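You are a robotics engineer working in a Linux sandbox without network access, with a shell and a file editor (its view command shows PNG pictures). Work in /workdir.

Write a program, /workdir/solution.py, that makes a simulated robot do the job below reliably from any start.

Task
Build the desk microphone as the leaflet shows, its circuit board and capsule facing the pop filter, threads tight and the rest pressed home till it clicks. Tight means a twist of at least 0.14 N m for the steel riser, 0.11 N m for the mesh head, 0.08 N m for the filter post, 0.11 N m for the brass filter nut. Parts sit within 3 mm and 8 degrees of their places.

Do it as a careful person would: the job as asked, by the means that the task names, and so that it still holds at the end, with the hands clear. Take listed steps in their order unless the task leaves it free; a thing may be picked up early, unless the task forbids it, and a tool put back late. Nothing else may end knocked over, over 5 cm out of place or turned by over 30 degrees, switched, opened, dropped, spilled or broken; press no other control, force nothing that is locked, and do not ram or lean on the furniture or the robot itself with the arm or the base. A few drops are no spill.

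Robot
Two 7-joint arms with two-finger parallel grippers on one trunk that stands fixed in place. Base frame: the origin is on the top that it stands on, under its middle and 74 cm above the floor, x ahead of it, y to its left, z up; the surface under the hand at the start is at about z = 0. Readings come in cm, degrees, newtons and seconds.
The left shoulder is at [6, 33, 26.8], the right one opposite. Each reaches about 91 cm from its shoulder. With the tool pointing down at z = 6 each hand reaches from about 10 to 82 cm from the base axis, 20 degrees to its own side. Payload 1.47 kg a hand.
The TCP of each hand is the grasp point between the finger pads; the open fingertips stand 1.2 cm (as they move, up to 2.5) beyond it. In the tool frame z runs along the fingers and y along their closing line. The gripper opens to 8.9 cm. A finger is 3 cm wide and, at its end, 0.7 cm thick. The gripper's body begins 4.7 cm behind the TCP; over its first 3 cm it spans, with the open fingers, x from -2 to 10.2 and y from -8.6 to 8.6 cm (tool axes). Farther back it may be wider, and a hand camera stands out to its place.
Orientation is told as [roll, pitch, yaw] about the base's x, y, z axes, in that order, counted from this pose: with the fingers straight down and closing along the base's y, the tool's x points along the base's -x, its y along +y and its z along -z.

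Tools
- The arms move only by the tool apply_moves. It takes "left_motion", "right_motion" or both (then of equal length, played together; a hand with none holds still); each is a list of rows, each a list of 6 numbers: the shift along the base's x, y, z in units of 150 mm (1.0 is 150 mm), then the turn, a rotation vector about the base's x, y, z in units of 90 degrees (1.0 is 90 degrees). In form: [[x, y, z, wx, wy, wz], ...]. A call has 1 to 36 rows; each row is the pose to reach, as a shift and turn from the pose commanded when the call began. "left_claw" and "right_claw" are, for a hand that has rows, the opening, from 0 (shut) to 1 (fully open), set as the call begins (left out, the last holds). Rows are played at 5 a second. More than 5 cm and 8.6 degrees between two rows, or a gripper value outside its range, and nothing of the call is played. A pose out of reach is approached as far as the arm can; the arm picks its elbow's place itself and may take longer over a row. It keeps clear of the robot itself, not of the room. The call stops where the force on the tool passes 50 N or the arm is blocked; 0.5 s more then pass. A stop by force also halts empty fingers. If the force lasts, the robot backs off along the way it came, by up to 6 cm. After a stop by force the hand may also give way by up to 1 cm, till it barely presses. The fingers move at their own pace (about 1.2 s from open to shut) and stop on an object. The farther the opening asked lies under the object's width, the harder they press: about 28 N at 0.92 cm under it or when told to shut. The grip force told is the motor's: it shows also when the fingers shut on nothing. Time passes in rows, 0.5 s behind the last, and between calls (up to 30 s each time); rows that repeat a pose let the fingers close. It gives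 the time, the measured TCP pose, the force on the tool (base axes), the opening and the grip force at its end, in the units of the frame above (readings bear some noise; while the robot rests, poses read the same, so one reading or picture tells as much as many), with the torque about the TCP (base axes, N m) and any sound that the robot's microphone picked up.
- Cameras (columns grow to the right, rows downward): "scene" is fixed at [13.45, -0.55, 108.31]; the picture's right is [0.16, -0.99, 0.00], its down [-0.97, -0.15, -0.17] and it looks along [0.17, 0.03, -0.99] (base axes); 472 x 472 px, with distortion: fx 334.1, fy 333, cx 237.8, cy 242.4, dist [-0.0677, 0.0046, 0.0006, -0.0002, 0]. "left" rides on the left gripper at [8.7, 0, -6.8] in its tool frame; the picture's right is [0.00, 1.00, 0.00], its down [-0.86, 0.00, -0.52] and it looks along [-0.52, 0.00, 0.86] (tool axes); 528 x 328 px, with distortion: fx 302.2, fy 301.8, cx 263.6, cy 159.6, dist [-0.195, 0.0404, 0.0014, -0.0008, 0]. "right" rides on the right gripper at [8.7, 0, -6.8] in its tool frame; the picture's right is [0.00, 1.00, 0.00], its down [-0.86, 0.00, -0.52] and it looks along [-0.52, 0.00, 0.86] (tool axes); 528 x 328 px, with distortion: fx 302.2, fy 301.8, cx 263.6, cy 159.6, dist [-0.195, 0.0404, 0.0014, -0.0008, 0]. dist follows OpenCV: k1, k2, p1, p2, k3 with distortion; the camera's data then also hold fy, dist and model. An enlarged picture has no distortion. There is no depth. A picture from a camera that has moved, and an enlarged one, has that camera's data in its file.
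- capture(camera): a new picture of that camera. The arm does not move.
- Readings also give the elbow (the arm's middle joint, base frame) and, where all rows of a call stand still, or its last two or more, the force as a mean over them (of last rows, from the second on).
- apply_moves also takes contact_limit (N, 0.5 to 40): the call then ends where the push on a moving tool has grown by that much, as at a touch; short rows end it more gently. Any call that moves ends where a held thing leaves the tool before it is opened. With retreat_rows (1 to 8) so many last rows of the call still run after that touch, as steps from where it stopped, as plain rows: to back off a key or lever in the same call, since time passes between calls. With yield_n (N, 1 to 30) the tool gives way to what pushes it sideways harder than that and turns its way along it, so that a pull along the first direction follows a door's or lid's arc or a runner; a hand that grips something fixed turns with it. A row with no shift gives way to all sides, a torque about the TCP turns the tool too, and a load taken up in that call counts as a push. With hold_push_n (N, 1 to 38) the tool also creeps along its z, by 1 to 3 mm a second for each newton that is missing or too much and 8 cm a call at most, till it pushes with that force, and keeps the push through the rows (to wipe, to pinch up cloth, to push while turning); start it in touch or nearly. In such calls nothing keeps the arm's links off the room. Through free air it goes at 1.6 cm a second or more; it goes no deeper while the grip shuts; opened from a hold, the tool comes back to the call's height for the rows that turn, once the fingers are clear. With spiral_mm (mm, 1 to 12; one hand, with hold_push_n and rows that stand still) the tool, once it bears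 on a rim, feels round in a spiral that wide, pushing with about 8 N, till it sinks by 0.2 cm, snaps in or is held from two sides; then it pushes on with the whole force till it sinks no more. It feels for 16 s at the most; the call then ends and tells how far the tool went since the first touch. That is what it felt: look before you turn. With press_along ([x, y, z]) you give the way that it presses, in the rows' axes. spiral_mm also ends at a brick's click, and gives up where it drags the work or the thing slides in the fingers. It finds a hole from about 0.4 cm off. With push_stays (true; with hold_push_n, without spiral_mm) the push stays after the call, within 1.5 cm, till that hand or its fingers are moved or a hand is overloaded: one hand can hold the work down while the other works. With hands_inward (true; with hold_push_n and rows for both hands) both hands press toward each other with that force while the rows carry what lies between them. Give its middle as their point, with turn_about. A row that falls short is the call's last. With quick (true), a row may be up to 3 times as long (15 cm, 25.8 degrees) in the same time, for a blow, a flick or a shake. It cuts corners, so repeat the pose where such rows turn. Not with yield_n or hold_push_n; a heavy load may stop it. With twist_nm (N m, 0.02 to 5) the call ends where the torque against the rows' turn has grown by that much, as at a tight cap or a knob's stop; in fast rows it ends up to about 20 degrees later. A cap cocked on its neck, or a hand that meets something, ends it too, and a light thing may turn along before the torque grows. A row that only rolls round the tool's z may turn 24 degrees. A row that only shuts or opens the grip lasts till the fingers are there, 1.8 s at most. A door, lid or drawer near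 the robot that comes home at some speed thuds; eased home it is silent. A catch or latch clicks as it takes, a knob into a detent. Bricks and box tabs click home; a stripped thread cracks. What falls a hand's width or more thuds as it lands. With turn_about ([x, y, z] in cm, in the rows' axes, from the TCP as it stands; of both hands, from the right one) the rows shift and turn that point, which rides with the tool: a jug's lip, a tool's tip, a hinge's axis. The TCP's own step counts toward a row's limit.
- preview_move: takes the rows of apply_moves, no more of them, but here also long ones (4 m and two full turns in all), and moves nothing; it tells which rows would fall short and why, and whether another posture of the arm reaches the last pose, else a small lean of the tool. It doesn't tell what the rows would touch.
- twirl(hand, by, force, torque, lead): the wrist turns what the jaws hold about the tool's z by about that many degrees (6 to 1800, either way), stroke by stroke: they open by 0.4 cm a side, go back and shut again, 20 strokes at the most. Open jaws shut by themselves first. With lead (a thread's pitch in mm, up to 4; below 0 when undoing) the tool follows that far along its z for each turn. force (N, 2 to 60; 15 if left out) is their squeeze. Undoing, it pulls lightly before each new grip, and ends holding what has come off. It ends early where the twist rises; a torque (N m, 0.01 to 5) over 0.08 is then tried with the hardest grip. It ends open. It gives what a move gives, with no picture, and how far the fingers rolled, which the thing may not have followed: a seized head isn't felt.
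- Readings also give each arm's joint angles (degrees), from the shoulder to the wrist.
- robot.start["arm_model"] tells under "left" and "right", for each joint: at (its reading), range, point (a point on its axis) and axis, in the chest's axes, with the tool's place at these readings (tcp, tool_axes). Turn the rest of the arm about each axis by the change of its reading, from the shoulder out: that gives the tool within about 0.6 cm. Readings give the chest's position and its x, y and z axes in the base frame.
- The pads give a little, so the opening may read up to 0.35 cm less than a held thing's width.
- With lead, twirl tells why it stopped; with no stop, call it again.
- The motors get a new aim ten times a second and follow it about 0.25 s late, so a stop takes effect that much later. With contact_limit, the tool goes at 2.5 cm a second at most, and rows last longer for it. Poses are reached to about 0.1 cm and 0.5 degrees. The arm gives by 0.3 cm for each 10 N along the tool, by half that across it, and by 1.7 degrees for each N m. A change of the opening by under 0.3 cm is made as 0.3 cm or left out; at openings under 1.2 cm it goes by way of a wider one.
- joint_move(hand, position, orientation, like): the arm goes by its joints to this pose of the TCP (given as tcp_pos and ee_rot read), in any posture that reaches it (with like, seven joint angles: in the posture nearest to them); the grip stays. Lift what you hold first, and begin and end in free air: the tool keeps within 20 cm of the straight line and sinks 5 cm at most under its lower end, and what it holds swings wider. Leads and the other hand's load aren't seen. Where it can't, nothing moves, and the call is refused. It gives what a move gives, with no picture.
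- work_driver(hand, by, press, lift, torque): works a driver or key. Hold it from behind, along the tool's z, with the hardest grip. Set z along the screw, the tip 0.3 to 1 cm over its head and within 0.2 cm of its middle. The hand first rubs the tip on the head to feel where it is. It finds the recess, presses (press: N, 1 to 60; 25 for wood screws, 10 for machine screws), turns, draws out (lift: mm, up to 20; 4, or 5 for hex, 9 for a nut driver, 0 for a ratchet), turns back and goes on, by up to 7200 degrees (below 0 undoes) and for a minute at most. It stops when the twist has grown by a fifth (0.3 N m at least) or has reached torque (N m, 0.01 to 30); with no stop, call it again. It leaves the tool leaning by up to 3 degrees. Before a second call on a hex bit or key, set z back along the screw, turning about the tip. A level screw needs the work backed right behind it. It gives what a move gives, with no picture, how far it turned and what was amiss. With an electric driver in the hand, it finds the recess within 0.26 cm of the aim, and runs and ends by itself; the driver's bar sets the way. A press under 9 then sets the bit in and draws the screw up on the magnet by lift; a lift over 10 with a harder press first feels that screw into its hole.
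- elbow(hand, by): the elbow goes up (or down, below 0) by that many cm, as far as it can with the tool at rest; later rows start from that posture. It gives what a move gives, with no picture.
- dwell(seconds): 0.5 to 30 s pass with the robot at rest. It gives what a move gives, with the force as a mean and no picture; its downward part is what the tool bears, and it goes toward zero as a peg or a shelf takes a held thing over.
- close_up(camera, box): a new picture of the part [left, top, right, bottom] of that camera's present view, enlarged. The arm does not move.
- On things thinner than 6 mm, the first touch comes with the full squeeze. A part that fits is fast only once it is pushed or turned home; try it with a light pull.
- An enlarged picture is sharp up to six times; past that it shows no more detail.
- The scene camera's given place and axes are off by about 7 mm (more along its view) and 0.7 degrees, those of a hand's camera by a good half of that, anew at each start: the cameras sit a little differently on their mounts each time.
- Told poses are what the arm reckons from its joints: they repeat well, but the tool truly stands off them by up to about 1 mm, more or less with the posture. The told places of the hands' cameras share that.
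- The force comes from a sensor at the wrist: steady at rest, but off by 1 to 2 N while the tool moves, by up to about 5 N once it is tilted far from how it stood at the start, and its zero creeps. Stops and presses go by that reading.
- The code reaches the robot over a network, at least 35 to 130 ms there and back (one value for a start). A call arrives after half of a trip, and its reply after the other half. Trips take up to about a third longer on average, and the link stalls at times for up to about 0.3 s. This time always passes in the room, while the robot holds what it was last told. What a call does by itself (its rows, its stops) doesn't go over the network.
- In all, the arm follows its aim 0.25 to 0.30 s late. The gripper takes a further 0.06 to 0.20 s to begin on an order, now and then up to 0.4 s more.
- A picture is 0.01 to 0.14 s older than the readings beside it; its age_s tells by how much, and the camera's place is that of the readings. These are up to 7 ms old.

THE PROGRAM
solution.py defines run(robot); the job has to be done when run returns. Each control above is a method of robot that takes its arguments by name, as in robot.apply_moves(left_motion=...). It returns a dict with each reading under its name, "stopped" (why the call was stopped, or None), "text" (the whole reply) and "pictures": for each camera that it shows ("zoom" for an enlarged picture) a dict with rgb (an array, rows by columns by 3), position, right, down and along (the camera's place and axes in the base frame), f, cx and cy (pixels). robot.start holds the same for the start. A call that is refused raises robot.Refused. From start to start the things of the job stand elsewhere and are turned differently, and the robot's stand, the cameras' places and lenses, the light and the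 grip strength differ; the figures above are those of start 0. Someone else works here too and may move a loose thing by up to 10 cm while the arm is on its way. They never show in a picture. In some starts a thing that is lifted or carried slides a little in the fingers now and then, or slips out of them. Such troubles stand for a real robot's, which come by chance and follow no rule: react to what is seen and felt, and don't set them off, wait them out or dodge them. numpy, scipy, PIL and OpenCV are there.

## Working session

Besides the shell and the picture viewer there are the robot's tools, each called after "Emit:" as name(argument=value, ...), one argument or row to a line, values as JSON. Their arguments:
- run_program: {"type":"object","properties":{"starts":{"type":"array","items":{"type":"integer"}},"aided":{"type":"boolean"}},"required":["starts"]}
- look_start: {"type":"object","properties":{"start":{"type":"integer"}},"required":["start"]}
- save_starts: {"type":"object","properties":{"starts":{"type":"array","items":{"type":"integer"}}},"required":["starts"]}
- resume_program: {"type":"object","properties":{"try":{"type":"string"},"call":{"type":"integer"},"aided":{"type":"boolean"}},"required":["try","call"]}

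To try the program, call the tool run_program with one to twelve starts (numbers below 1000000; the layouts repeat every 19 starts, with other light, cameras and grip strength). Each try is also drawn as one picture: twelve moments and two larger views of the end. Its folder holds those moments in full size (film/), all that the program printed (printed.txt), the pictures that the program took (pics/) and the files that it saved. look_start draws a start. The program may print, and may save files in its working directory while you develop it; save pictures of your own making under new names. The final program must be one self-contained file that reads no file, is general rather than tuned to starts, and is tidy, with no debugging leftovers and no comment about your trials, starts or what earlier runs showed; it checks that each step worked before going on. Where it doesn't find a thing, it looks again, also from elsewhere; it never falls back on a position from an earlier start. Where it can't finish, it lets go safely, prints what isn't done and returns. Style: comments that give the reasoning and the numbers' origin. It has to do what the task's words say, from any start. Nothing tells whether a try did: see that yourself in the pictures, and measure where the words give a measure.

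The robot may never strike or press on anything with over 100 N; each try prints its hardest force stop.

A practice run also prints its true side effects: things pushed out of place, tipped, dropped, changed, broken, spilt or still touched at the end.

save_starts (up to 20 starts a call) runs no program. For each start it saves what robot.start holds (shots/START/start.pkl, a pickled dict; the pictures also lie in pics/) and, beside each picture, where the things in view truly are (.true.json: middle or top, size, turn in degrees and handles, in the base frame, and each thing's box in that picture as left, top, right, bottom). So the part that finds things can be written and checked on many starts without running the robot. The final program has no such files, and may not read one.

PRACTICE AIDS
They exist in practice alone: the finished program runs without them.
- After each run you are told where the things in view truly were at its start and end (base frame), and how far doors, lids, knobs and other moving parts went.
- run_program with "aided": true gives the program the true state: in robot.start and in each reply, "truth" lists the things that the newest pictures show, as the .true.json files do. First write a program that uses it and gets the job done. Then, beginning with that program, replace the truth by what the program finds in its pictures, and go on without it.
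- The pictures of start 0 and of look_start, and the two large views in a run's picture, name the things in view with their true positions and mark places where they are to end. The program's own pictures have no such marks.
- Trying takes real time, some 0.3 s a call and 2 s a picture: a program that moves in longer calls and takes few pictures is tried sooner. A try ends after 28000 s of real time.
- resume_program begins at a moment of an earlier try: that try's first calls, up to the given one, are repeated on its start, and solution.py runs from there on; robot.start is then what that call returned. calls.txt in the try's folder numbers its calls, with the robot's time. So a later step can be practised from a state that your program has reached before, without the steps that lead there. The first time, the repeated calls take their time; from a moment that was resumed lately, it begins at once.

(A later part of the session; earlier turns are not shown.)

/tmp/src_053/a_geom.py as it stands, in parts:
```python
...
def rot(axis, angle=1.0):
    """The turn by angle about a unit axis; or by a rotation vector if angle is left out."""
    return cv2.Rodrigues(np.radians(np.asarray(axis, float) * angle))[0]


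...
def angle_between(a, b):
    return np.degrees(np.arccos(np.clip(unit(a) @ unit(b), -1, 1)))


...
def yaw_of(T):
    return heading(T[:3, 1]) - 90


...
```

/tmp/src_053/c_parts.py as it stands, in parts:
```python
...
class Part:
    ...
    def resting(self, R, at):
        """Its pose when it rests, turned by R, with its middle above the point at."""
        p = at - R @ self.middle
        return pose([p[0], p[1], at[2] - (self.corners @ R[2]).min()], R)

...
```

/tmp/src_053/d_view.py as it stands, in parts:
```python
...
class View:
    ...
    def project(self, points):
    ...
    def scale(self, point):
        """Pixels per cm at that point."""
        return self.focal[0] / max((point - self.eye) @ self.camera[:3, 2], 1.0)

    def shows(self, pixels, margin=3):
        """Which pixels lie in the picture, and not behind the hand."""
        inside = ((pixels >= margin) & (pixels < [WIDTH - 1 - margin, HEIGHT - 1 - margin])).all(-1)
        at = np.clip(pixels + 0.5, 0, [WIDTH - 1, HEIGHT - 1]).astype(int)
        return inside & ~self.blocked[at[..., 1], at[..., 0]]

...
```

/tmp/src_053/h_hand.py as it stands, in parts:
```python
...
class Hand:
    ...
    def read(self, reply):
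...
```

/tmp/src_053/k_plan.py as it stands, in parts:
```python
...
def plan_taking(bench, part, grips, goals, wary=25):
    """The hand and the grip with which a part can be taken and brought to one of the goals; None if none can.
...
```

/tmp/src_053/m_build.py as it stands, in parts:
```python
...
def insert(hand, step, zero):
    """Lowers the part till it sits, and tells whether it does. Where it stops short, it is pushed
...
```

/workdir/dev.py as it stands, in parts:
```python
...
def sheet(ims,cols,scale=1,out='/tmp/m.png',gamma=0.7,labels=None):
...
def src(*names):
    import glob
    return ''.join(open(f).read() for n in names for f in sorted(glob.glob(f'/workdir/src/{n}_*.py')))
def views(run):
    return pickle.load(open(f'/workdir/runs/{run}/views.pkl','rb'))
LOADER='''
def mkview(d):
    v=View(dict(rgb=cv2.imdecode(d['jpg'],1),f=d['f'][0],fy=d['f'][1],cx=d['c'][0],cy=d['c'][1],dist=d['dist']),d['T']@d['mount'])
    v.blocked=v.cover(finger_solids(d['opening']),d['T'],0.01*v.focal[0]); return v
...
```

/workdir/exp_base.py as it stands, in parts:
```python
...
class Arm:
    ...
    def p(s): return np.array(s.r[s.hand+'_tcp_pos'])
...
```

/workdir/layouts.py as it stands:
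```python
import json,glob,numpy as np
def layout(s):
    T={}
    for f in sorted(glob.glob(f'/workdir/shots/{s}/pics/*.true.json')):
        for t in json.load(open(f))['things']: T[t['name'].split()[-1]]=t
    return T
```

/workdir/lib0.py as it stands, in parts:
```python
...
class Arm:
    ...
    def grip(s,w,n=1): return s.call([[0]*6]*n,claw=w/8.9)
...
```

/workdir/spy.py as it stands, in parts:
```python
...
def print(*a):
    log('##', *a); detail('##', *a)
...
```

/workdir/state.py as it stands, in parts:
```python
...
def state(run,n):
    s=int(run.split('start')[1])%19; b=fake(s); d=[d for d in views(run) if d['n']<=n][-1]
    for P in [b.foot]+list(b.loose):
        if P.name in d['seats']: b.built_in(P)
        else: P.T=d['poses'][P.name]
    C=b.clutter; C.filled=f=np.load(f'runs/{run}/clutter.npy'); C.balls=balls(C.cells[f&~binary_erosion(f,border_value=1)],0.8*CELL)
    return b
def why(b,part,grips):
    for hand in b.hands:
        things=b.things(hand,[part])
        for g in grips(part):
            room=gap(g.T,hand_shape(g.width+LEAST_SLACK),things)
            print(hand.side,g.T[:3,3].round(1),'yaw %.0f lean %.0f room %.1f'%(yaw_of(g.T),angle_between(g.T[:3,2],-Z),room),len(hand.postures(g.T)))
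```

```bash
cd /workdir; sed -n 66,92p runs/054_start219/detail.txt | cut -c1-230; grep -n -B8 -A3 "BUILT riser" runs/054_start219/log.txt | cut -c1-200; cat src/i_room.py
```

```text
[120 216s] withdraw a l 11 {} [41.37 43.14 36.  ] [ -0.2   0.  -79.4] F [ 0.  -0.2  0. ] tz 0.0 w 3.72 | [41.0, 45.1, 2.5] -91.0 0 
[121 218s] take a l 1 {'left_claw': 1.0} [41.38 43.13 36.03] [ -0.3   0.  -79.4] F [-0.1 -0.3  0.2] tz -0.01 w 8.89 | [41.0, 45.1, 2.5] -91.0 0 
[122 222s] take j l 0 {} [40.99 45.02 36.05] [  0.1   0.  131. ] F [ 0.1 -0.2  0. ] tz 0.0 w 8.89 | [41.0, 45.1, 2.5] -91.0 0 
[126 225s] take a l 11 {'left_claw': 0.45} [41.02 44.91 10.95] [  0.1  -0.5 131.1] F [ 0.1  0.  -0.4] tz 0.0 w 3.96 | [41.0, 45.1, 2.5] -91.0 0 
[130 227s] take a l 2 {} [41.04 45.08 11.  ] [ -0.2   0.1 131.1] F [ 0.  -0.4 -0.3] tz 0.0 w 3.96 | [41.0, 45.1, 2.5] -91.0 0 
[131 231s] take a l 15 {'contact_limit': 5} [41.03 45.07  3.93] [  0.2   0.  131.1] F [ 0.1 -0.4 -0.3] tz 0.01 w 3.96 | [41.0, 45.1, 2.5] -91.0 0 
[132 232s] take a l 1 {'left_claw': 0.0} [41.02 45.07  3.93] [  0.2   0.  131.1] F [ 0.1 -0.5 -0.1] tz 0.0 w 2.2 | [41.0, 45.1, 2.5] -91.0 0 
[134 240s] carry a l 32 {} [27.81  4.21  9.28] [  0.3   0.1 -76.9] F [-0.1 -0.1 -1.1] tz 0.0 w 2.2 | [27.8, 4.3, 7.8] 61.0 0 
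[138 242s] aim a l 5 {'contact_limit': 5} [27.84  4.26  7.46] [  0.4  -0.4 -76. ] F [-0.2 -0.2 -1.3] tz 0.0 w 2.2 | [27.9, 4.3, 6.0] 62.0 0 
[139 244s] build_in d l 0 {'seconds': 0.6} [27.82  4.26  7.46] [  0.3  -0.4 -76. ] F [-0.2 -0.2 -1.3] tz 0.0 w 2.2 | [27.8, 4.3, 6.0] 62.0 0 
[140 247s] insert a l 13 {'contact_limit': 3} [27.77  4.3   5.99] [  0.3  -0.4 -76. ] F [ 1.4 -1.5 -4.4] tz 0.0 w 2.2 | [27.8, 4.3, 4.6] 63.0 0 stopped in row 11 (left hand): the force on the tool changed by as muc
[141 248s] insert a l 6 {'hold_push_n': 4.5} [27.8   4.25  5.99] [  0.2  -0.1 -76. ] F [-1.4  1.9  4.2] tz -0.01 w 2.2 | [27.8, 4.3, 4.6] 63.0 0 
[142 250s] insert a l 3 {} [27.8   4.25  5.99] [  0.2  -0.1 -76. ] F [-1.3  2.   4.1] tz -0.01 w 2.2 | [27.8, 4.3, 4.6] 63.0 0 
[143 251s] build_in a l 3 {} [27.78  4.31  6.07] [  0.3  -0.3 -76. ] F [ 0.2 -0.9 -1.3] tz -0.01 w 2.2 | [27.8, 4.4, 4.6] 63.0 0 
[144 259s] run_down a l 26 {'hold_push_n': 3, 'twist_nm': 0.05} [27.89  4.53  5.69] [ -0.4  -0.7 176.3] F [-3.9  3.5 -0.2] tz 0.01 w 2.16 | [27.8, 4.6, 4.5] -41.0 0 stopped in row 20 (left hand): the force on the tool passed its l
[145 260s] regrip a l 1 {'left_claw': 0.36} [27.9   4.52  5.69] [ -0.4  -0.7 176.3] F [ 0.  -0.2 -0.4] tz 0.0 w 3.19 | [27.8, 4.6, 4.5] -42.0 0 
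[146 263s] regrip a l 9 {} [27.86  4.28  6.1 ] [  0.   0. -76.] F [-0.2 -0.2 -0.5] tz 0.0 w 3.19 | [27.8, 4.6, 4.5] -42.0 0 
[147 264s] regrip a l 1 {'left_claw': 0.0} [27.89  4.29  6.1 ] [  0.1   0.  -76. ] F [ 1.2  0.5 -0.5] tz 0.0 w 2.16 | [27.8, 4.6, 4.5] -42.0 0 
[148 265s] draw_up a l 3 {} [27.87  4.29  6.1 ] [  0.1   0.  -79.8] F [3.2 1.5 0.6] tz -0.04 w 2.16 | [27.8, 4.6, 4.5] -45.0 0 
[149 266s] draw_up a l 3 {} [27.85  4.29  6.09] [  0.2   0.  -83.6] F [ 3.4  1.3 -0.2] tz -0.03 w 2.16 | [27.8, 4.6, 4.5] -49.0 0 
[150 268s] draw_up a l 3 {} [27.83  4.28  6.09] [  0.1   0.  -87.7] F [-0.6 -0.2  0.1] tz 0.0 w 2.16 | [27.8, 4.6, 4.5] -53.0 0 
[151 269s] draw_up a l 3 {} [27.81  4.28  6.09] [  0.1   0.  -91.7] F [-1.   0.1  0. ] tz 0.01 w 2.16 | [27.8, 4.6, 4.5] -57.0 0 
[152 270s] draw_up a l 3 {} [27.81  4.29  6.09] [  0.1   0.  -95.7] F [-0.5  0.4  0. ] tz 0.01 w 2.16 | [27.8, 4.6, 4.5] -62.0 0 
[153 272s] regrip a l 1 {'left_claw': 0.36} [27.81  4.29  6.09] [  0.1   0.  -95.7] F [ 0.3  0.1 -0.3] tz -0.01 w 3.19 | [27.8, 4.6, 4.5] -62.0 0 
[154 273s] regrip a l 5 {} [27.85  4.29  6.06] [  0.1   0.  -76.2] F [ 0.3 -0.1 -0.2] tz 0.0 w 3.19 | [27.8, 4.6, 4.5] -62.0 0 
[155 275s] regrip a l 1 {'left_claw': 0.0} [27.9   4.28  6.06] [  0.2   0.  -76.2] F [2.2 0.5 0. ] tz -0.01 w 2.16 | [27.8, 4.6, 4.5] -62.0 0 
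[156 277s] run_down a l 9 {'hold_push_n': 3, 'twist_nm': 0.15} [27.63  4.73  6.  ] [ -0.5  -0.7 134.3] F [-1.2  8.8 -0.1] tz 0.0 w 2.16 | [27.8, 4.6, 4.5] 149.0 0 
41-[128 225s]    confirm riser True 1 1.20 [0.06 0.02 0.  ] tilt 0.0/0
42-[129 225s]    confirm riser True 12 1.22 [0.05 0.02 0.  ] tilt 0.0/0
43-[132 232s]    taken w 2.2 [0.05 0.04 0.  ] tilt 0.0/0
44-[135 240s]    foot 0.79 [-0.05 -0.04  0.06] tilt 0.2/0 yaw -0.5
45-[136 240s]    held 0.49 [-0.   -0.03  0.05] tilt 0.2/0 -> [-0.07 -0.03  0.1 ] tilt 0.3/0
46-[137 240s]    target 0.85 [0.01 0.03 0.01]
47-[142 250s]    inserted True in 3 calls; z -0.14 [-0.07 -0.03  0.09] tilt 0.1/0
48-[192 346s]    turned riser 1088 twist 0.200
49:[193 347s]    BUILT riser [-0.05 -0.36 -0.01] tilt 0.2/0
50-[193 347s] TAKE mount left next_grips at [38.9 20.3  3.9] yaw -200 lean 0 w 4.60/6.40
51-[203 359s]    confirm mount True 11 1.33 [0.01 0.02 0.06] tilt 0.0/0
52-[206 369s]    taken w 4.6 [-0.01 -0.    0.07] tilt 0.0/0
# ======================================================================================
# What stands in the hand's way, as balls: rows of x, y, z and radius.
# ======================================================================================
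ROOMY = 4.0         # cm: a gap counts no more for being wider than this
CELL = 1.5          # cm: the grid on which the leaflet, the bin and the like are mapped
LOW = 14.0          # only the pale leaflet is taller than this; the soldering station comes next, at 13.5
HIGH = 36.0         # the TCP's height for free moves: 10 cm over the tallest thing, the leaflet


def balls(points, radius):
    return np.c_[points, np.full(len(points), radius)]


def rod(a, b, radius):
    return balls(np.linspace(a, b, int(np.linalg.norm(np.subtract(a, b)) / (0.6 * radius)) + 2), radius)


# The scene camera's mast: foot, bracket and pole, measured in pictures.
MAST = np.vstack([rod((0, 0, 0), (0, 0, 4), 5.5), rod((-9, 0, 8), (5, 0, 8), 4.0), rod((0, 0, 10), (-6, 0, 70), 3.0)])


class Clutter:
    """The space ahead of the robot counts as filled until the bench has been seen through it."""

    def __init__(self):
        self.cells = np.moveaxis(np.mgrid[26:86:CELL, -75:76:CELL, 1:28:CELL], 0, -1)
        self.filled = np.ones(self.cells.shape[:3], bool)
        self.balls = np.zeros((0, 4))

    def carve(self, view, bare, low):
        """The masks tell which pixels show the bare bench, and which show nothing taller than LOW."""
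        cells = self.cells[self.filled]
        pixels = view.project(cells)
        seen = view.shows(pixels)
        at = tuple(pixels[seen].round().astype(int).T[::-1])
        seen[seen] = bare[at] | (low[at] & (cells[seen, 2] > LOW))
        self.filled[self.filled] = ~seen
        # Nothing floats, or stands out from its base by more than two cells.
        self.filled &= binary_dilation(self.filled[..., 0], np.ones((5, 5)))[..., None]
        for k in range(1, self.filled.shape[2]):
            self.filled[..., k] &= binary_dilation(self.filled[..., k - 1], np.ones((3, 3)))
        self.balls = balls(self.cells[self.filled & ~binary_erosion(self.filled, border_value=1)], 0.8 * CELL)


def gap(T, shape, things):
    """The least distance between the things and a hand at the pose T."""
    least = ROOMY
    for place, boxes in shape:
        local = apply(inv(T @ place), things[:, :3])
        local[:, 1] = np.abs(local[:, 1])
        low, high, rounding = boxes[:, :3], boxes[:, 3:6], boxes[:, 6:]
        near = np.ones(len(things), bool)
        for k, (a, b) in enumerate(zip((low - rounding).min(0), (high + rounding).max(0))):
            near &= np.abs(local[:, k] - (a + b) / 2) < things[:, 3] + ROOMY + (b - a) / 2
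        outside = np.maximum(np.maximum(low[:, None] - local[near], local[near] - high[:, None]), 0)
        least = (np.linalg.norm(outside, axis=2) - rounding - things[near, 3]).min(initial=least)
    return least


def headroom(T, shape):
    """How high over the bench the lowest point of a hand at the pose T is."""
    heights = []
    for place, boxes in shape:
        up = (T @ place)[2]
        sides = np.minimum(boxes[:, :3] * up[:3], boxes[:, 3:6] * up[:3])
        sides[:, 1] = -boxes[:, 4] * abs(up[1])
        heights.append(up[3] + (sides.sum(1) - boxes[:, 6]).min())
    return min(heights)


def is_clear(poses, shape, things, least=0.2):
    """Whether the way on from the first pose keeps its distance: the least at its ends, up to 1.2 cm between."""
    for k in sorted(range(1, len(poses)), key=lambda k: abs(k - len(poses) / 2)):
        to_end = min(np.linalg.norm(poses[k][:3, 3] - end[:3, 3]) for end in (poses[0], poses[-1]))
        wanted = min(1.2, least + 0.08 * to_end)
        if headroom(poses[k], shape) < wanted - 0.4 or gap(poses[k], shape, things) < wanted:
            return False
    return True


def traced(chain, q, poses, things):
    """The posture after following the poses from q; None if the arm can't, or has no room."""
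    things = things[things[:, 2] + things[:, 3] > 4]
    girths = np.r_[7.5, 7.5, np.full(11, 5.5)]      # the upper arm's and the forearm's radius, with 1 cm to spare
    for T in poses[::2] + poses[-1:]:
        before, q = q, chain.solve(T, q)
        if q is None or chain.margin(q) < JOINT_MARGIN or np.abs(q - before).max() > 45:
            return None
        joints, axes, _ = chain.forward(q)
        forearm = joints[4] + np.outer(np.arange(0, 31, 6), axes[4]) * np.sign(axes[4] @ (joints[3] - joints[4]))
        wrist = [forearm[:2] + side * axes[5] for side in (-5.5, 5.5)]      # its housing bulges along the sixth axis
        arm = np.vstack([np.linspace(joints[1], joints[3], 4)[2:], forearm, *wrist, joints[6] - 9 * T[:3, 2]])
        if arm[:, 2].min() < 7 or (cdist(things[:, :3], arm) - girths - things[:, 3:]).min() < 0:
            return None
    return q


def upright(T):
    return pose(T[:3, 3], tool_axes(yaw_of(T)))


def through(*poses):
    """The way from the first pose through all the others. A pause at each keeps the arm from cutting the corner."""
    return [T for A, B in zip(poses, poses[1:]) if not alike(A, B, 0.01, 0.1) for T in way(A, B) + [B]]


def roomward(chain, T):
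    """The level direction from T toward more room: off the arm's own column, off the robot, or off the leaflet."""
    off = (T[:3, 3] - chain.shoulder) * [1, 1, 0]
    return unit(off) if np.linalg.norm(off) < 20 else X * (int(T[0, 3] < 32) - int(T[0, 3] > 44))


def freest(T, shape, things):
    """The level direction in which a hand that rises from T soonest gets room."""
    return max(map(level, range(0, 360, 20)),
               key=lambda out: sum(gap(shifted(T, far * (out + 0.3 * Z)), shape, things) / far for far in (1, 2.5, 6)))


def round_column(chain, poses):
    """The way through the poses, bent so that it stays 24 cm off the arm's own shoulder, if its ends do."""
    spans = [np.linalg.norm((T[:3, 3] - chain.shoulder)[:2]) for T in poses]
    least = min(24, spans[0], spans[-1])
    bent = [shifted(T, (T[:3, 3] - chain.shoulder) * [1, 1, 0] * max(0, least / span - 1)) for T, span in zip(poses, spans)]
    return [T for A, B in zip(bent, bent[1:]) for T in way(A, B)]


def ways_up(chain, q, T, shape, things):
    """Clear ways from T to where the hand may swing freely, each with the posture there. In a tight place,
    a way leads out of that before the hand is raised; far from the shoulder, it leads toward that."""
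    inward = (chain.shoulder - T[:3, 3]) * [0, 1, 0]
    for (up, out), share in product(((0, 0), (8, 0), (16, 0), (2, 8), (16, 10), (8, 16)), (0, 0.35)[:1 + (abs(inward[1]) > 35)]):
        bend = shifted(T, Z * np.clip(HIGH - T[2, 3], 0, up) + out * roomward(chain, T))
        top = np.maximum(bend[:3, 3] + share * inward, [22, -np.inf, HIGH])
        poses = through(T, bend, pose(top, tool_axes(yaw_of(T))))
        if is_clear([T] + poses, shape, things):
            q_top = traced(chain, q, poses, things)
            if q_top is not None:
                yield poses, q_top
```

```bash
cd /workdir; cat dev.py | head -80; sed -n '/^\[34[89] /,/^\[39[0-6] /p' runs/054_start215/log.txt | cut -c1-100 | head -40
```

```text
import pickle,glob,numpy as np,cv2
from PIL import Image
np.set_printoptions(precision=3,suppress=True,linewidth=170)
def data(run):
    D=pickle.load(open(run+'/data.pkl','rb'))
    for d in D: d['z']['rgb']=cv2.imdecode(d['z']['rgb'],1)
    return D
def sheet(ims,cols,scale=1,out='/tmp/m.png',gamma=0.7,labels=None):
    ims=[np.array(i) for i in ims]
    ims=[cv2.resize((255*(i/255.)**gamma).astype(np.uint8),None,fx=scale,fy=scale,interpolation=cv2.INTER_AREA if scale<1 else cv2.INTER_CUBIC) for i in ims]
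    h=max(i.shape[0] for i in ims); w=max(i.shape[1] for i in ims)
    W=np.zeros((h*((len(ims)+cols-1)//cols),w*cols,3),np.uint8)
    for k,i in enumerate(ims):
        if i.ndim==2: i=np.dstack([i]*3)
        if labels: i=cv2.putText(np.ascontiguousarray(i),str(labels[k]),(2,11),0,.4,(255,255,0),1)
        W[k//cols*h:k//cols*h+i.shape[0],k%cols*w:k%cols*w+i.shape[1]]=i
    Image.fromarray(W).save(out)
def src(*names):
    import glob
    return ''.join(open(f).read() for n in names for f in sorted(glob.glob(f'/workdir/src/{n}_*.py')))
def views(run):
    return pickle.load(open(f'/workdir/runs/{run}/views.pkl','rb'))
LOADER='''
def mkview(d):
    v=View(dict(rgb=cv2.imdecode(d['jpg'],1),f=d['f'][0],fy=d['f'][1],cx=d['c'][0],cy=d['c'][1],dist=d['dist']),d['T']@d['mount'])
    v.blocked=v.cover(finger_solids(d['opening']),d['T'],0.01*v.focal[0]); return v
def draw(v,solids,T,im=None,col=(255,0,0),others=()):
    im=v.rgb.copy() if im is None else im
    p,_=edges_of(solids,v,others)[1](T)
    for u in v.project(p).round().astype(int): cv2.circle(im,tuple(u.tolist()),1,col,-1) if abs(u).max()<5000 else 0
    return im
'''
[348 623s] ## Setback: the deck slipped out of the fingers.
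[355 637s]    identify [18.  8.] None
[364 661s]    identify [21. 70.] None
[365 661s]    identify [18.  8.] None
[369 668s]    identify [18.  8.] None
[372 673s]    identify [  5. -17.] None
[376 680s]    identify [18.  8.] None
[382 693s]    identify [48. 12.] None
[383 693s]    identify [50. 46.] None
[384 693s]    identify [18.  8.] None
[388 704s]    identify [ 5. 48.] None
[389 704s]    identify [48. 13.] None
[390 704s]    identify [47. 55.] None
```

```bash
cd /workdir; for d in runs/0[345]*_start*; do [ -f $d/log.txt ] || continue; l=$(grep -E "Not done|CRASH" $d/log.txt | head -1 | cut -c1-110); [ -n "$l" ] && echo "$d $(grep -c 'class Dropper\|DROP' $d/solution.py) $l"; done | cut -c6-; for r in $(ls runs | cut -c1-3 | uniq | tail -22); do echo -n "$r:$(ls -d runs/${r}_* | wc -l)/$(cat runs/${r}_*/log.txt 2>/dev/null | grep -c 'slipped out') "; done; cat drop.py
```

```text
031_start0 0 [521 1038s] ## Not done: the frame can't be found.
031_start5 0 [714 1470s] ## Not done: there is no way to take the filter.
033_start1 0 [163 313s] ## Not done: there is no way to take the riser.
033_start2 0 [1599 2281s] ## Not done: the filter could not be built in.
033_start3 0 [324 610s] ## Not done: there is no way to take the board.
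033_start5 0 [1739 2662s] CRASH Traceback (most recent call last):
033_start8 0 [293 681s] ## Not done: the mount could not be built in.
033_start9 0 [905 1559s] ## Not done: there is no way to take the deck.
035_start1 0 [481 773s] ## Not done: the nut can't be found.
035_start14 0 [754 1429s] ## Not done: the nut could not be built in.
035_start16 0 [473 799s] ## Not done: the nut can't be found.
035_start2 0 [292 536s] ## Not done: there is no way to take the nut.
035_start3 0 [501 816s] ## Not done: the nut can't be found.
035_start8 0 [457 762s] ## Not done: the nut can't be found.
037_start12 0 [121 184s] ## Not done: the riser could not be built in.
037_start14 0 [404 739s] CRASH  (most recent call last):
037_start15 0 [525 895s] ## Not done: the ring can't be found.
037_start9 0 [500 914s] ## Not done: there is no way to take the deck.
039_start18 0 [676 1221s] ## Not done: there is no way to take the filter.
039_start2 0 [426 791s] ## Not done: there is no way to take the deck.
044_start23 0 [1948 3163s] ## Not done: the post could not be built in.
044_start29 0 [459 732s] ## Not done: the sleeve can't be found.
047_start38 1 [288 690s] ## Not done: there is no way to take the mount.
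047_start39 1 [583 1034s] ## Not done: there is no way to take the head.
047_start40 1 [463 890s] ## Not done: the riser could not be built in.
047_start41 1 [571 1131s] ## Not done: the frame can't be found.
047_start42 1 [849 1426s] ## Not done: the head can't be found.
047_start43 1 [591 1059s] ## Not done: there is no way to take the head.
047_start44 1 [450 818s] ## Not done: there is no way to take the board.
047_start45 1 [329 574s] ## Not done: the mount can't be found.
047_start46 1 [735 1454s] ## Not done: there is no way to take the sleeve.
047_start47 1 [472 945s] ## Not done: there is no way to take the riser.
047_start48 1 [430 956s] ## Not done: there is no way to take the mount.
047_start49 1 [222 430s] ## Not done: there is no way to take the mount.
048_start44 1 [434 794s] ## Not done: there is no way to take the frame.
048_start46 1 [1197 2014s] ## Not done: the board can't be found.
048_start49 1 [421 740s] ## Not done: the board can't be found.
049_start50 1 [538 928s] ## Not done: there is no way to take the frame.
049_start51 1 [1020 1673s] ## Not done: there is no way to take the nut.
049_start52 1 [1170 1785s] ## Not done: there is no way to take the post.
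049_start53 1 [703 1036s] ## Not done: the capsule can't be found.
049_start55 1 [691 1183s] ## Not done: the sleeve can't be found.
049_start56 1 [1119 1994s] ## Not done: the filter can't be found.
049_start57 1 [1564 2641s] ## Not done: the nut can't be found.
049_start58 1 [904 1423s] ## Not done: the capsule could not be built in.
049_start59 1 [842 1377s] ## Not done: the ring can't be found.
049_start60 1 [1170 1956s] ## Not done: the filter can't be made out under its nut.
049_start66 1 [1288 2176s] ## Not done: there is no way to take the nut.
050_start84 0 [344 644s] ## Not done: there is no way to take the mount. Not built in: mount, frame, board, sleeve, deck, ca
054_start215 0 [468 830s] ## Not done: the deck can't be found. Not built in: deck, capsule, ring, head, post, filter, nut.
033:12/4 034:12/2 035:8/2 036:8/0 037:12/9 038:4/0 039:12/12 040:1/0 041:1/0 042:1/0 043:1/0 044:12/7 045:1/0 046:1/0 047:12/55 048:6/50 049:12/112 050:12/9 051:1/1 052:12/20 053:12/0 054:12/12 
# ---------------- fault injection (development only) ----------------
class D: rng = None; count = {}
_follow = Hand.follow
def follow(self, poses, opening=None, **options):
    if S.stack[-1:] == ['carry'] and self.load and len(poses) > 8:
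        if D.rng is None: D.rng = np.random.default_rng(int(abs(S.bench.foot.T[0, 3]) * 1e6) % 100000)
        load = self.load; name = load.part.name
        if D.count.get(name, 0) < 2 and D.rng.random() < 0.4:
            k = int(D.rng.integers(4, min(34, len(poses) - 2)))
            local = np.array([apply(inv(S.bench.foot.T) @ T @ load.G, load.part.middle) for T in poses[:-3]])
            over = np.flatnonzero((abs(local[:, 0] - 1.9) < 9) & (abs(local[:, 1] - 1) < 7.5))
            D.count[name] = D.count.get(name, 0) + 1
            _follow(self, poses[:k])
            self.load = None
            log('DROP', name, 'row', k, 'of', len(poses), 'foot frame', local[min(k, len(local) - 1)].round(1))
            self.jaws(load.width + 1.5)
            self.call('dwell', seconds=2.0)
            self.rise(4); self.jaws(0)
            load.part.lose(self.T[:3, 3])
            D.last = name
            raise Setback(f'the {name} slipped out of the fingers')
    return _follow(self, poses, opening, **options)
Hand.follow = follow
def _landed(r, pre, b):
    name = getattr(D, 'last', None); D.last = None
    t, f = S.seen.get(name), S.seen.get('foot')
    if t and f:
        R = rot(Z, f['yaw']); p = next((p for p in b.loose if p.name == name), None)
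        log('LANDED', name, t['centre'], 'tilt', t.get('tilt'), 'foot frame', ((np.array(t['centre']) - np.multiply(f['centre'], [1, 1, 0])) @ R + [1.9, 1, 0]).round(1), 'belief', p and p.T is not None and err(p, p.T))
spy_on(Bench, 'search', None, _landed)
spy_on(Bench, 'look_on_plate')
```

```bash
cd /workdir; sed -n 39,145p src/k_plan.py; sed -n 189,275p src/k_plan.py
```

```text
# A way to take a part: the tool's pose, the opening on the part, the part's axes when it is put down again.
Grip = namedtuple('Grip', 'T width R merit')


def hold_of(name):
    """The tool's pose in a part's axes when it is held from above to be built in. The jaws lie on the
    frame's rails, and on the faces of the board, the capsule and the filter (there near its balance point)."""
    step = STEPS[name]
    return pose([0, -4.83 * (name == 'filter'), step.tips + tip_reach(step.width)],
                tool_axes(-90 * (name in ('board', 'capsule', 'filter'))))


def building_grips(part):
    return [Grip(part.T @ spin @ hold_of(part.name), STEPS[part.name].width, part.T[:3, :3], 0) for spin in part.spins()]


def side_grip(part, point, R, turn=0, drop=0.0):
    """The grip with the tool's axes R on this point of a part that is then pitched by turn; None if there is none.
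    The point comes as far inside the pads as it can with the fingertips off the bench, both when the part is
    taken and when it is let go, so high over the bench as drop."""
    pitch = rot(R[:, 1], turn)
    after = part.resting(pitch @ part.T[:3, :3], drop * Z)
    aside, deep = (a.ravel() for a in np.mgrid[-1.3:1.31:0.1, 0.1:1.55:0.05])
    merit = np.minimum(np.minimum(deep, 1.55 - np.abs(aside)), 1.0) + 0.02 * (deep - np.abs(aside))
    for axes, height in ((R, point[2] - part.floor()), (pitch @ R, apply(after @ inv(part.T), point)[2])):
        merit[height - axes[2, 0] * aside + axes[2, 2] * deep - 1.55 * abs(axes[2, 0]) < 0.1] = 0
    best = merit.argmax()
    local = (apply(part.T, part.points) - point) @ R + [aside[best], 0, -deep[best]]
    across = local[(np.abs(local[:, 0]) < 1.55) & (local[:, 2] < -0.15) & (local[:, 2] > -4), 1]     # surely between the pads
    if merit[best] < 0.1 or len(across) == 0 or np.ptp(across) > FULL_OPENING - LEAST_SLACK - 0.2:
        return None
    width = np.ptp(across)
    T = pose(point + R @ [-aside[best], across.min() + width / 2, deep[best] - tip_reach(width)], R)
    if gap(T, hand_shape(width + LEAST_SLACK), balls(apply(part.T, part.cloud), 0)) < 0.1:
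        return None
    return Grip(T, width, after[:3, :3], 3 * merit[best])


def turning_grips(part):
    """The hand leans toward the part's top as it takes it, and the other way as it puts it down upright.
    A part that is upside down gets as far as lying, and is then taken again."""
    tilt, grips = part.tilt(), []
    point = apply(part.T, WAISTS[part.name])
    point[2] += 0.25 * (point[2] < part.floor() + 0.8)      # the rim of a flat disc is held in its upper half
    tops = range(0, 360, 30) if tilt > 175 else [heading(part.T[:3, 2])]
    if part.name in EITHER_END:
        tops = [tops[0], tops[0] + 180]
    most = 90 if tilt > 175 else tilt       # let go a little past lying, it could rock back over
    ways = {(np.clip(round(most) - pitch, 0, 35), STEEPEST, 0.0) for pitch in (45, 60, STEEPEST)}
    if part.height < 1.5 and tilt > 70:         # so flat that it is let go just over the bench, and tips the rest of the way
        ways = [(12, STEEPEST, 0.6), (20, STEEPEST, 0.8)] if tilt > 175 else [(10, 60, 0.4), (20, 52, 0.4)]
    for top in tops:
        for lean, pitch, drop in ways:
            turn = min(most, lean + pitch)
            grip = side_grip(part, point, tool_axes(top + 180, -lean), turn, drop)
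            if grip:
                grips.append(grip._replace(merit=grip.merit - 0.05 * (tilt - turn) - 0.01 * (turn - lean)))
    return grips


def shifting_grips(part):
    """Any way to take a part just to put it down elsewhere: also by its ends or its top, with the hand leaning,
    or with the edges of the pads."""
    if not 5 < part.tilt() < 175:
        top = part.height - 0.1
        heights = sorted({min(STEPS[part.name].tips + 0.9, top), max(top - 0.7, min(1.5, top))})
        hold = part.T @ hold_of(part.name)
        yaws = [(yaw_of(hold) + 90 * k, k % 2) for k in range(4)] if part.name in ROLLS else [(30 * k, 0) for k in range(12)]
        places = [(hold[:3, 3] * [1, 1, 0] + Z * (part.floor() + height), yaw, k + cost)
                  for k, height in enumerate(heights) for yaw, cost in yaws]
    else:
        waist, top = apply(part.T, WAISTS[part.name]), heading(part.T[:3, 2])
        waist[2] += 0.25 * (waist[2] < part.floor() + 0.8)
        places = [(waist, top, 0), (waist, top + 180, 0), (part.centre(), top + 90, 1), (part.centre(), top - 90, 1)]
    grips = [(side_grip(part, point + aside * level(yaw), tool_axes(yaw, pitch)), cost + abs(pitch) / 20 + 2 * abs(aside))
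             for point, yaw, cost in places for pitch in (0, -20, 20, -35, 40) for aside in (0, -1, 1)]
    return [grip._replace(merit=-cost) for grip, cost in grips if grip]


def next_grips(part):
    return building_grips(part) if part.tilt() < 5 else turning_grips(part)


def seat_goals(bench, hand, load):
    """The ways to build the held part in, best first. Each is a list of the tool's poses: for sighting
    the target, at home, and along the stroke of a thread."""
    part, step = load.part, STEPS[load.part.name]
    beneath = [built for built in bench.seats if STEPS[built.name].xy == step.xy and built.name != 'filter']
    things = bench.things(hand, [part, bench.foot] + beneath)
    shape = hand_shape(step.width + 1.0)
    # The filter is squared later on, so it may go on askew where the wrist is at its limit.
    spins = [pose(R=rot(Z, angle)) for angle in (0, 12, -12)] if part.name == 'filter' else part.spins()
    homes = [bench.foot.T @ pose([*step.xy, step.home]) @ spin @ inv(load.G) for spin in spins]
    sights = [shifted(T, Z * (step.sight - step.home)) for T in homes]
    rooms = np.array([gap(T, shape, things) for T in homes])
    longest = THREADS[part.name].stroke // SPIN if part.name in THREADS else 0
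    options = []
    for k in np.flatnonzero(rooms > 0.1):
        if is_clear(way(sights[k], homes[k]), shape, things, 0.0):
            for steps in {longest, longest * 2 // 3, longest // 2, longest // 3}:
                stroke = np.arange(k, k - steps - 1, -1) % len(homes)       # clockwise, seen from above
                if rooms[stroke].min() > 0.1:
                    merit = min(rooms[stroke].min(), 2.5) + 0.3 * steps - 3 * (part.name == 'filter' and k > 0)
                    options.append((merit, [sights[k]] + [homes[i] for i in stroke]))
    return [poses for _, poses in sorted(options, key=lambda option: -option[0])]

def routes(bench, chain, start, end, bends, long_way):
    """Ways from start to end, bent aside by the two bends where those are in tight places. The hand is upright while it
    travels. Those come first that stay low till they are beside the foot, since a fall from there does no harm."""
    lifts = (4, 8, 13, 19, 26, 33)[int(max(angle_between(T[:3, 2], -Z) for T in (start, end)) > 10):]
    climbs = [(lift, True) for lift in lifts if lift < 14 and start[2, 3] + lift < end[2, 3] - 4]
    for lift, stay_low in climbs + [(lift, False) for lift in lifts]:
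        A = shifted(start, Z * lift + bends[0])
        B = shifted(end, Z * max(2, A[2, 3] - end[2, 3]) + bends[1])
        corners = [upright(B), B, shifted(end, 2 * Z), end]
        if stay_low:
            line = np.linspace(B[:3, 3], A[:3, 3], 40)
            beside = next((p for p in line if np.linalg.norm((p - bench.foot.centre())[:2]) > 15), line[-1])
            corners[:0] = [pose([*beside[:2], T[2, 3]], corners[0][:3, :3]) for T in (A, B)]
        travel = round_column(chain, [upright(A)] + way(upright(A), corners[0], long_way=long_way))
        yield through(shifted(start, 2 * Z), A, upright(A)) + travel + through(*corners)


def carry_ways(bench, hand, q, start, load, goals, effort=40):
    """Clear ways from start to the goals, each with its goal."""
    things = bench.things(hand, [load.part])
    shape, shoulder = hand_shape(load.width, load), hand.chain.shoulder
    lifted = shifted(start, 2 * Z)
    escapes = [9 * freest(lifted, shape, things)] if not is_clear(way(start, shifted(start, 12 * Z), 2), shape, things) else []
    for goal in goals:
        end = goal[0]
        aside = [10 * roomward(hand.chain, T) for T in (start, end)]
        yaw = wrap(yaw_of(end) - yaw_of(start))
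        swing = wrap(heading(end[:3, 3] - shoulder) - heading(start[:3, 3] - shoulder))
        for long_way in (False, True):
            wrist = q[6] + hand.outward * (yaw - 360 * np.sign(yaw) * long_way - swing - np.array([0, SPIN * (len(goal) - 2)]))
            if np.abs(wrist).max() > 180:
                continue
            for bends in [(0, 0), aside, *product(escapes, (0, aside[1]))]:
                ways = routes(bench, hand.chain, start, end, bends, long_way)
                for poses in islice((poses for poses in ways if is_clear([lifted] + poses, shape, things)), 2):
                    if traced(hand.chain, q, poses + goal[1:], things) is not None:
                        yield way(start, lifted, 1.0) + poses, goal
                        break
            effort -= 1
        if effort <= 0:
            return


# back: from the grip to where the hand last looks;  descent: from a high pose, taken in the posture q, down to there;
# approach: from there to the grip;  onward: the ways in which the part can then be carried, as carry_ways gives them
Plan = namedtuple('Plan', 'part grips hand grip opening back descent q approach onward')


def approaches(part, grip):
    """The part is looked at once more from 7 cm back: with the tool upright, or else leaning as it will grip."""
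    top = apply(part.T, part.corners)[:, 2].max()
    back = Z * max(7, top + 4.5 - grip.T[2, 3])
    yield back, upright(shifted(grip.T, back))
    if angle_between(grip.T[:3, 2], -Z) > 10:
        for back in (grip.T[:3, 2] * back[2] / grip.T[2, 2], back):
            yield back, shifted(grip.T, back)


def plan_taking(bench, part, grips, goals, wary=25):
    """The hand and the grip with which a part can be taken and brought to one of the goals; None if none can.
    Grips within so many degrees as wary of one that has failed are left out."""
    options, candidates = [], grips(part)
    for hand in bench.hands:
        things = bench.things(hand, [part])
        burden = (0.3 * (hand.strain(part.centre()) + hand.strain(bench.foot.T[:3, 3]))
                  + 1.5 * sum(hand is other for other, _ in part.shunned))
        for grip in candidates:
            room = gap(grip.T, hand_shape(grip.width + LEAST_SLACK), things)
            if room > 0.15 and not any(hand is other and alike(grip.T, T, 1, wary) for other, T in part.shunned):
                for q in hand.postures(grip.T):
                    merit = min(room, 2.5) + grip.merit - burden - 0.004 * abs(q[6]) - 0.05 * max(0, 25 - hand.chain.margin(q))
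                    options.append((merit, hand, things, grip, room, q))
    failures = dict.fromkeys(bench.hands, 0)
    for _, hand, things, grip, room, q in sorted(options, key=lambda option: -option[0]):
        opening = min(grip.width + np.clip(2 * room, LEAST_SLACK, 1.8), FULL_OPENING)
        shape, load = hand_shape(opening), Load(part, inv(grip.T) @ part.T, grip.width, grip.R)
        for back, eye in approaches(part, grip) if failures[hand] < 4 else ():
            rise = through(grip.T, shifted(grip.T, back), eye)
            q_eye = traced(hand.chain, q, rise, things) if is_clear([grip.T] + rise, shape, things, 0.0) else None
            higher = q_eye is not None and next(ways_up(hand.chain, q_eye, eye, shape, things), None)
            if higher:
                if any(carry_ways(bench, hand, q, grip.T, load, goals(bench, hand, load), 14)):
                    return Plan(part, grips, hand, grip, opening, back, ([eye] + higher[0])[::-1], higher[1],
                                rise[::-1] + [grip.T], carry_ways(bench, hand, q, grip.T, load, goals(bench, hand, load)))
                failures[hand] += 1
                break
    return None
```

```bash
cd /workdir; cat > /tmp/t.py <<'EOF'
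from dev import *
exec(src(*'abcdefghijkl')); exec(LOADER)
V=[d for d in views('054_start215') if d['n']>348]
ims,labels=[],[]
for d in V:
    v=mkview(d); p=v.project(np.array([[0,-24.4,1.3]]))
    if v.shows(p)[0]:
        im=v.rgb.copy(); cv2.circle(im,tuple(p[0].round().astype(int).tolist()),int(3.5*v.scale(np.array([0,-24.4,1.3]))),(255,0,255),1); ims.append(im); labels.append(f"{d['n']} {d['side']} {d['tag'][-14:]}")
print(len(ims),labels)
sheet(ims[:6],2,labels=labels)
EOF
OMP_NUM_THREADS=1 timeout 300 python3 -c "import sys; sys.path.insert(0,'.'); exec(open('/tmp/t.py').read())"; cat state.py | head -50
```

```text
10 ['354 right search/look', '363 left search/look', '371 right search/look', '372 right /look/identify', '381 right search/look', '387 left search/look', '394 right search/look', '395 right /look/identify', '410 left search/look', '443 right search/look']
# rebuild the program's belief at call n of a run, for planner tests
from plansim import *
def state(run,n):
    s=int(run.split('start')[1])%19; b=fake(s); d=[d for d in views(run) if d['n']<=n][-1]
    for P in [b.foot]+list(b.loose):
        if P.name in d['seats']: b.built_in(P)
        else: P.T=d['poses'][P.name]
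    C=b.clutter; C.filled=f=np.load(f'runs/{run}/clutter.npy'); C.balls=balls(C.cells[f&~binary_erosion(f,border_value=1)],0.8*CELL)
    return b
def why(b,part,grips):
    for hand in b.hands:
        things=b.things(hand,[part])
        for g in grips(part):
            room=gap(g.T,hand_shape(g.width+LEAST_SLACK),things)
            print(hand.side,g.T[:3,3].round(1),'yaw %.0f lean %.0f room %.1f'%(yaw_of(g.T),angle_between(g.T[:3,2],-Z),room),len(hand.postures(g.T)))
```

View /tmp/m.png

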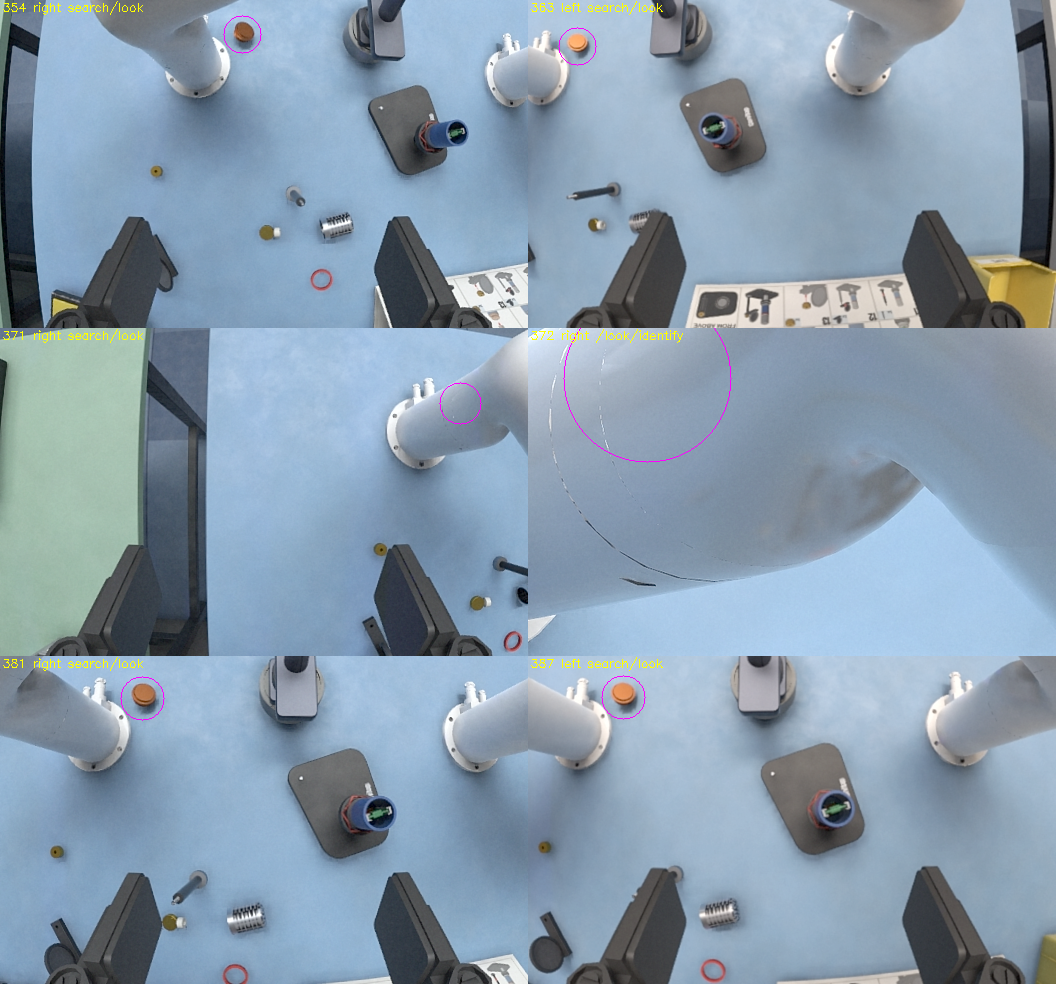

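```bash
cd /workdir; cat plansim.py | head -40; cat > /tmp/t.py <<'EOF'
from state import *
import time
b=state('054_start215',400)
P=[p for p in b.loose if p.name=='deck'][0]
print([round(angle_between(R[:,2],Z)) for R in P.rests])
R=[R for R in P.rests if 130<angle_between(R[:,2],Z)<170][0]
for yaw in (0,90,180,270):
    P.T=P.resting(rot(Z,yaw)@R,np.array([0,-24.4,0]))
    for g in (next_grips,shifting_grips):
        t=time.time(); pl=plan_taking(b,P,g,bench_goals); print(yaw,g.__name__,pl and (pl.hand.side,pl.grip.T[:3,3].round(1),yaw_of(pl.grip.T),angle_between(pl.grip.T[:3,2],-Z)),round(time.time()-t,1))
why(b,P,shifting_grips)
EOF
OMP_NUM_THREADS=1 timeout 550 python3 -c "import sys; sys.path.insert(0,'.'); exec(open('/tmp/t.py').read())" | awk 'NR<12 || ($0 !~ /room -/ && $NF>0)' | head -60
```

```text
# offline planner test on true layouts (no vision, no physics)
from dev import *
from layouts import layout
import sys,time,types
exec(src(*'abcdefghijk'))
def fake(s):
    st=pickle.load(open(f'shots/{s}/start.pkl','rb')); r=types.SimpleNamespace(start=st); b=Bench(r); L=layout(s)
    if s==1: L['nut']=dict(centre=[19,-13,.7],yaw=0,tilt=0)
    for P in [b.foot]+b.loose:
        t=L.get(P.name)
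        if t is None: t=dict(centre=[45,-40,1],yaw=0,tilt=90*(P.name=='riser'))
        c=np.array([*t['centre'][:2],0.])
        if P.name=='foot': R=rot(Z,t['yaw']); P.T=pose(c-R@[1.9,1,0],R)
        else: P.T=P.resting(rot(Z,t['yaw']*(P.name in ROLLS or t['tilt']>0))@min(P.rests,key=lambda R:abs(angle_between(R[:,2],Z)-t['tilt'])),c)
    C=b.clutter; cells=C.cells; f=cells[...,0]>76
    for n in ('leaflet','station'):
        if n in L:
            t=L[n]; l=(cells-[*t['centre'][:2],0])@rot(Z,t['yaw']); m=(abs(l[...,0])<t['size'][0]/2)&(abs(l[...,1])<t['size'][1]/2)&(l[...,2]<t['size'][2])
            if n=='leaflet': m&=l[...,2]<(l[...,1]+t['size'][1]/2)*26.5/13+1
            f|=m
    C.filled=f; C.balls=balls(cells[f&~binary_erosion(f,border_value=1)],0.8*CELL)
    return b
if __name__=='__main__':
  for s in map(int,sys.argv[1:]):
    b=fake(s); out=[]; t00=time.time()
    for part in list(b.loose):
        for it in range(4):
            t0=time.time(); up=part.tilt()<5; kind='B' if up else 'T'
            plan=plan_taking(b,part,next_grips,seat_goals if up else bench_goals)
            if plan is None: kind='S'; plan=plan_taking(b,part,shifting_grips,bench_goals)
            if plan is None: out.append(f'{part.name}:FAIL({time.time()-t0:.0f}s)'); break
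            h=plan.hand; load=Load(part,inv(plan.grip.T)@part.T,plan.grip.width,plan.grip.R)
            q=traced(h.chain,plan.q,plan.descent+way(plan.descent[-1],plan.grip.T),np.array([[0,0,99,0.]]))
            if q is None: out.append('NOTRACE'); q=h.postures(plan.grip.T)[0]
            w=next(carry_ways(b,h,q,plan.grip.T,load,(seat_goals if kind=='B' else bench_goals)(b,h,load),40),None)
            if w is None: out.append(f'{part.name}:NOCARRY'); break
            dt=time.time()-t0
            out.append(f"{part.name[:3]}:{kind}{h.side[0]}"+(f"[{(len(w[1])-2)*SPIN}]" if len(w[1])>2 else '')+(f'({dt:.0f}s)' if dt>3 else ''))
            if kind=='B': break
            part.T=w[1][-1]@load.G
[0, 107, 148]
0 next_grips None 0.0
0 shifting_grips ('right', array([ -0.6, -24.4,   3. ]), np.float64(-180.0), np.float64(40.00000000013657)) 0.8
90 next_grips None 0.0
90 shifting_grips ('right', array([ -1.3, -24.7,   3. ]), np.float64(0.0), np.float64(35.000000000163645)) 2.7
180 next_grips ('right', array([ -0.7, -24.4,   3. ]), np.float64(-1.4210854715202004e-14), np.float64(35.000000000163645)) 1.7
180 shifting_grips ('right', array([ -1.2, -24.4,   2.9]), np.float64(-1.4210854715202004e-14), np.float64(35.000000000163645)) 0.5
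270 next_grips None 0.0
270 shifting_grips ('right', array([ -0.3, -24.1,   3. ]), np.float64(-1.4210854715202004e-14), np.float64(35.000000000163645)) 1.1
left [  0.  -24.3   2.5] yaw -90 lean 0 room -1.6 0
left [  0.  -23.3   2.5] yaw -90 lean 0 room -0.8 0
left [  0.  -24.1   2.9] yaw -90 lean 20 room 0.4 1
left [  0.  -23.1   2.9] yaw -90 lean 20 room 1.3 1
left [ -0.9 -24.1   2.9] yaw -0 lean 20 room 0.6 1
left [ -0.3 -24.1   3. ] yaw -0 lean 35 room 0.3 1
left [ -1.3 -24.1   3. ] yaw -0 lean 35 room 0.9 1
left [ -0.9 -24.1   2.9] yaw -180 lean 20 room 0.3 1
left [ -0.5 -24.1   2.9] yaw -180 lean 40 room 0.4 1
left [ -1.5 -24.1   2.9] yaw -180 lean 40 room 1.0 1
right [  0.  -24.    2.9] yaw -90 lean 35 room 0.4 1
right [  0.  -23.    2.9] yaw -90 lean 35 room 0.5 1
right [ -0.3 -24.1   3. ] yaw -0 lean 35 room 0.3 1
right [ -1.3 -24.1   3. ] yaw -0 lean 35 room 0.9 1
right [ -0.5 -24.1   2.9] yaw -180 lean 40 room 0.4 1
right [ -1.5 -24.1   2.9] yaw -180 lean 40 room 1.0 1
```

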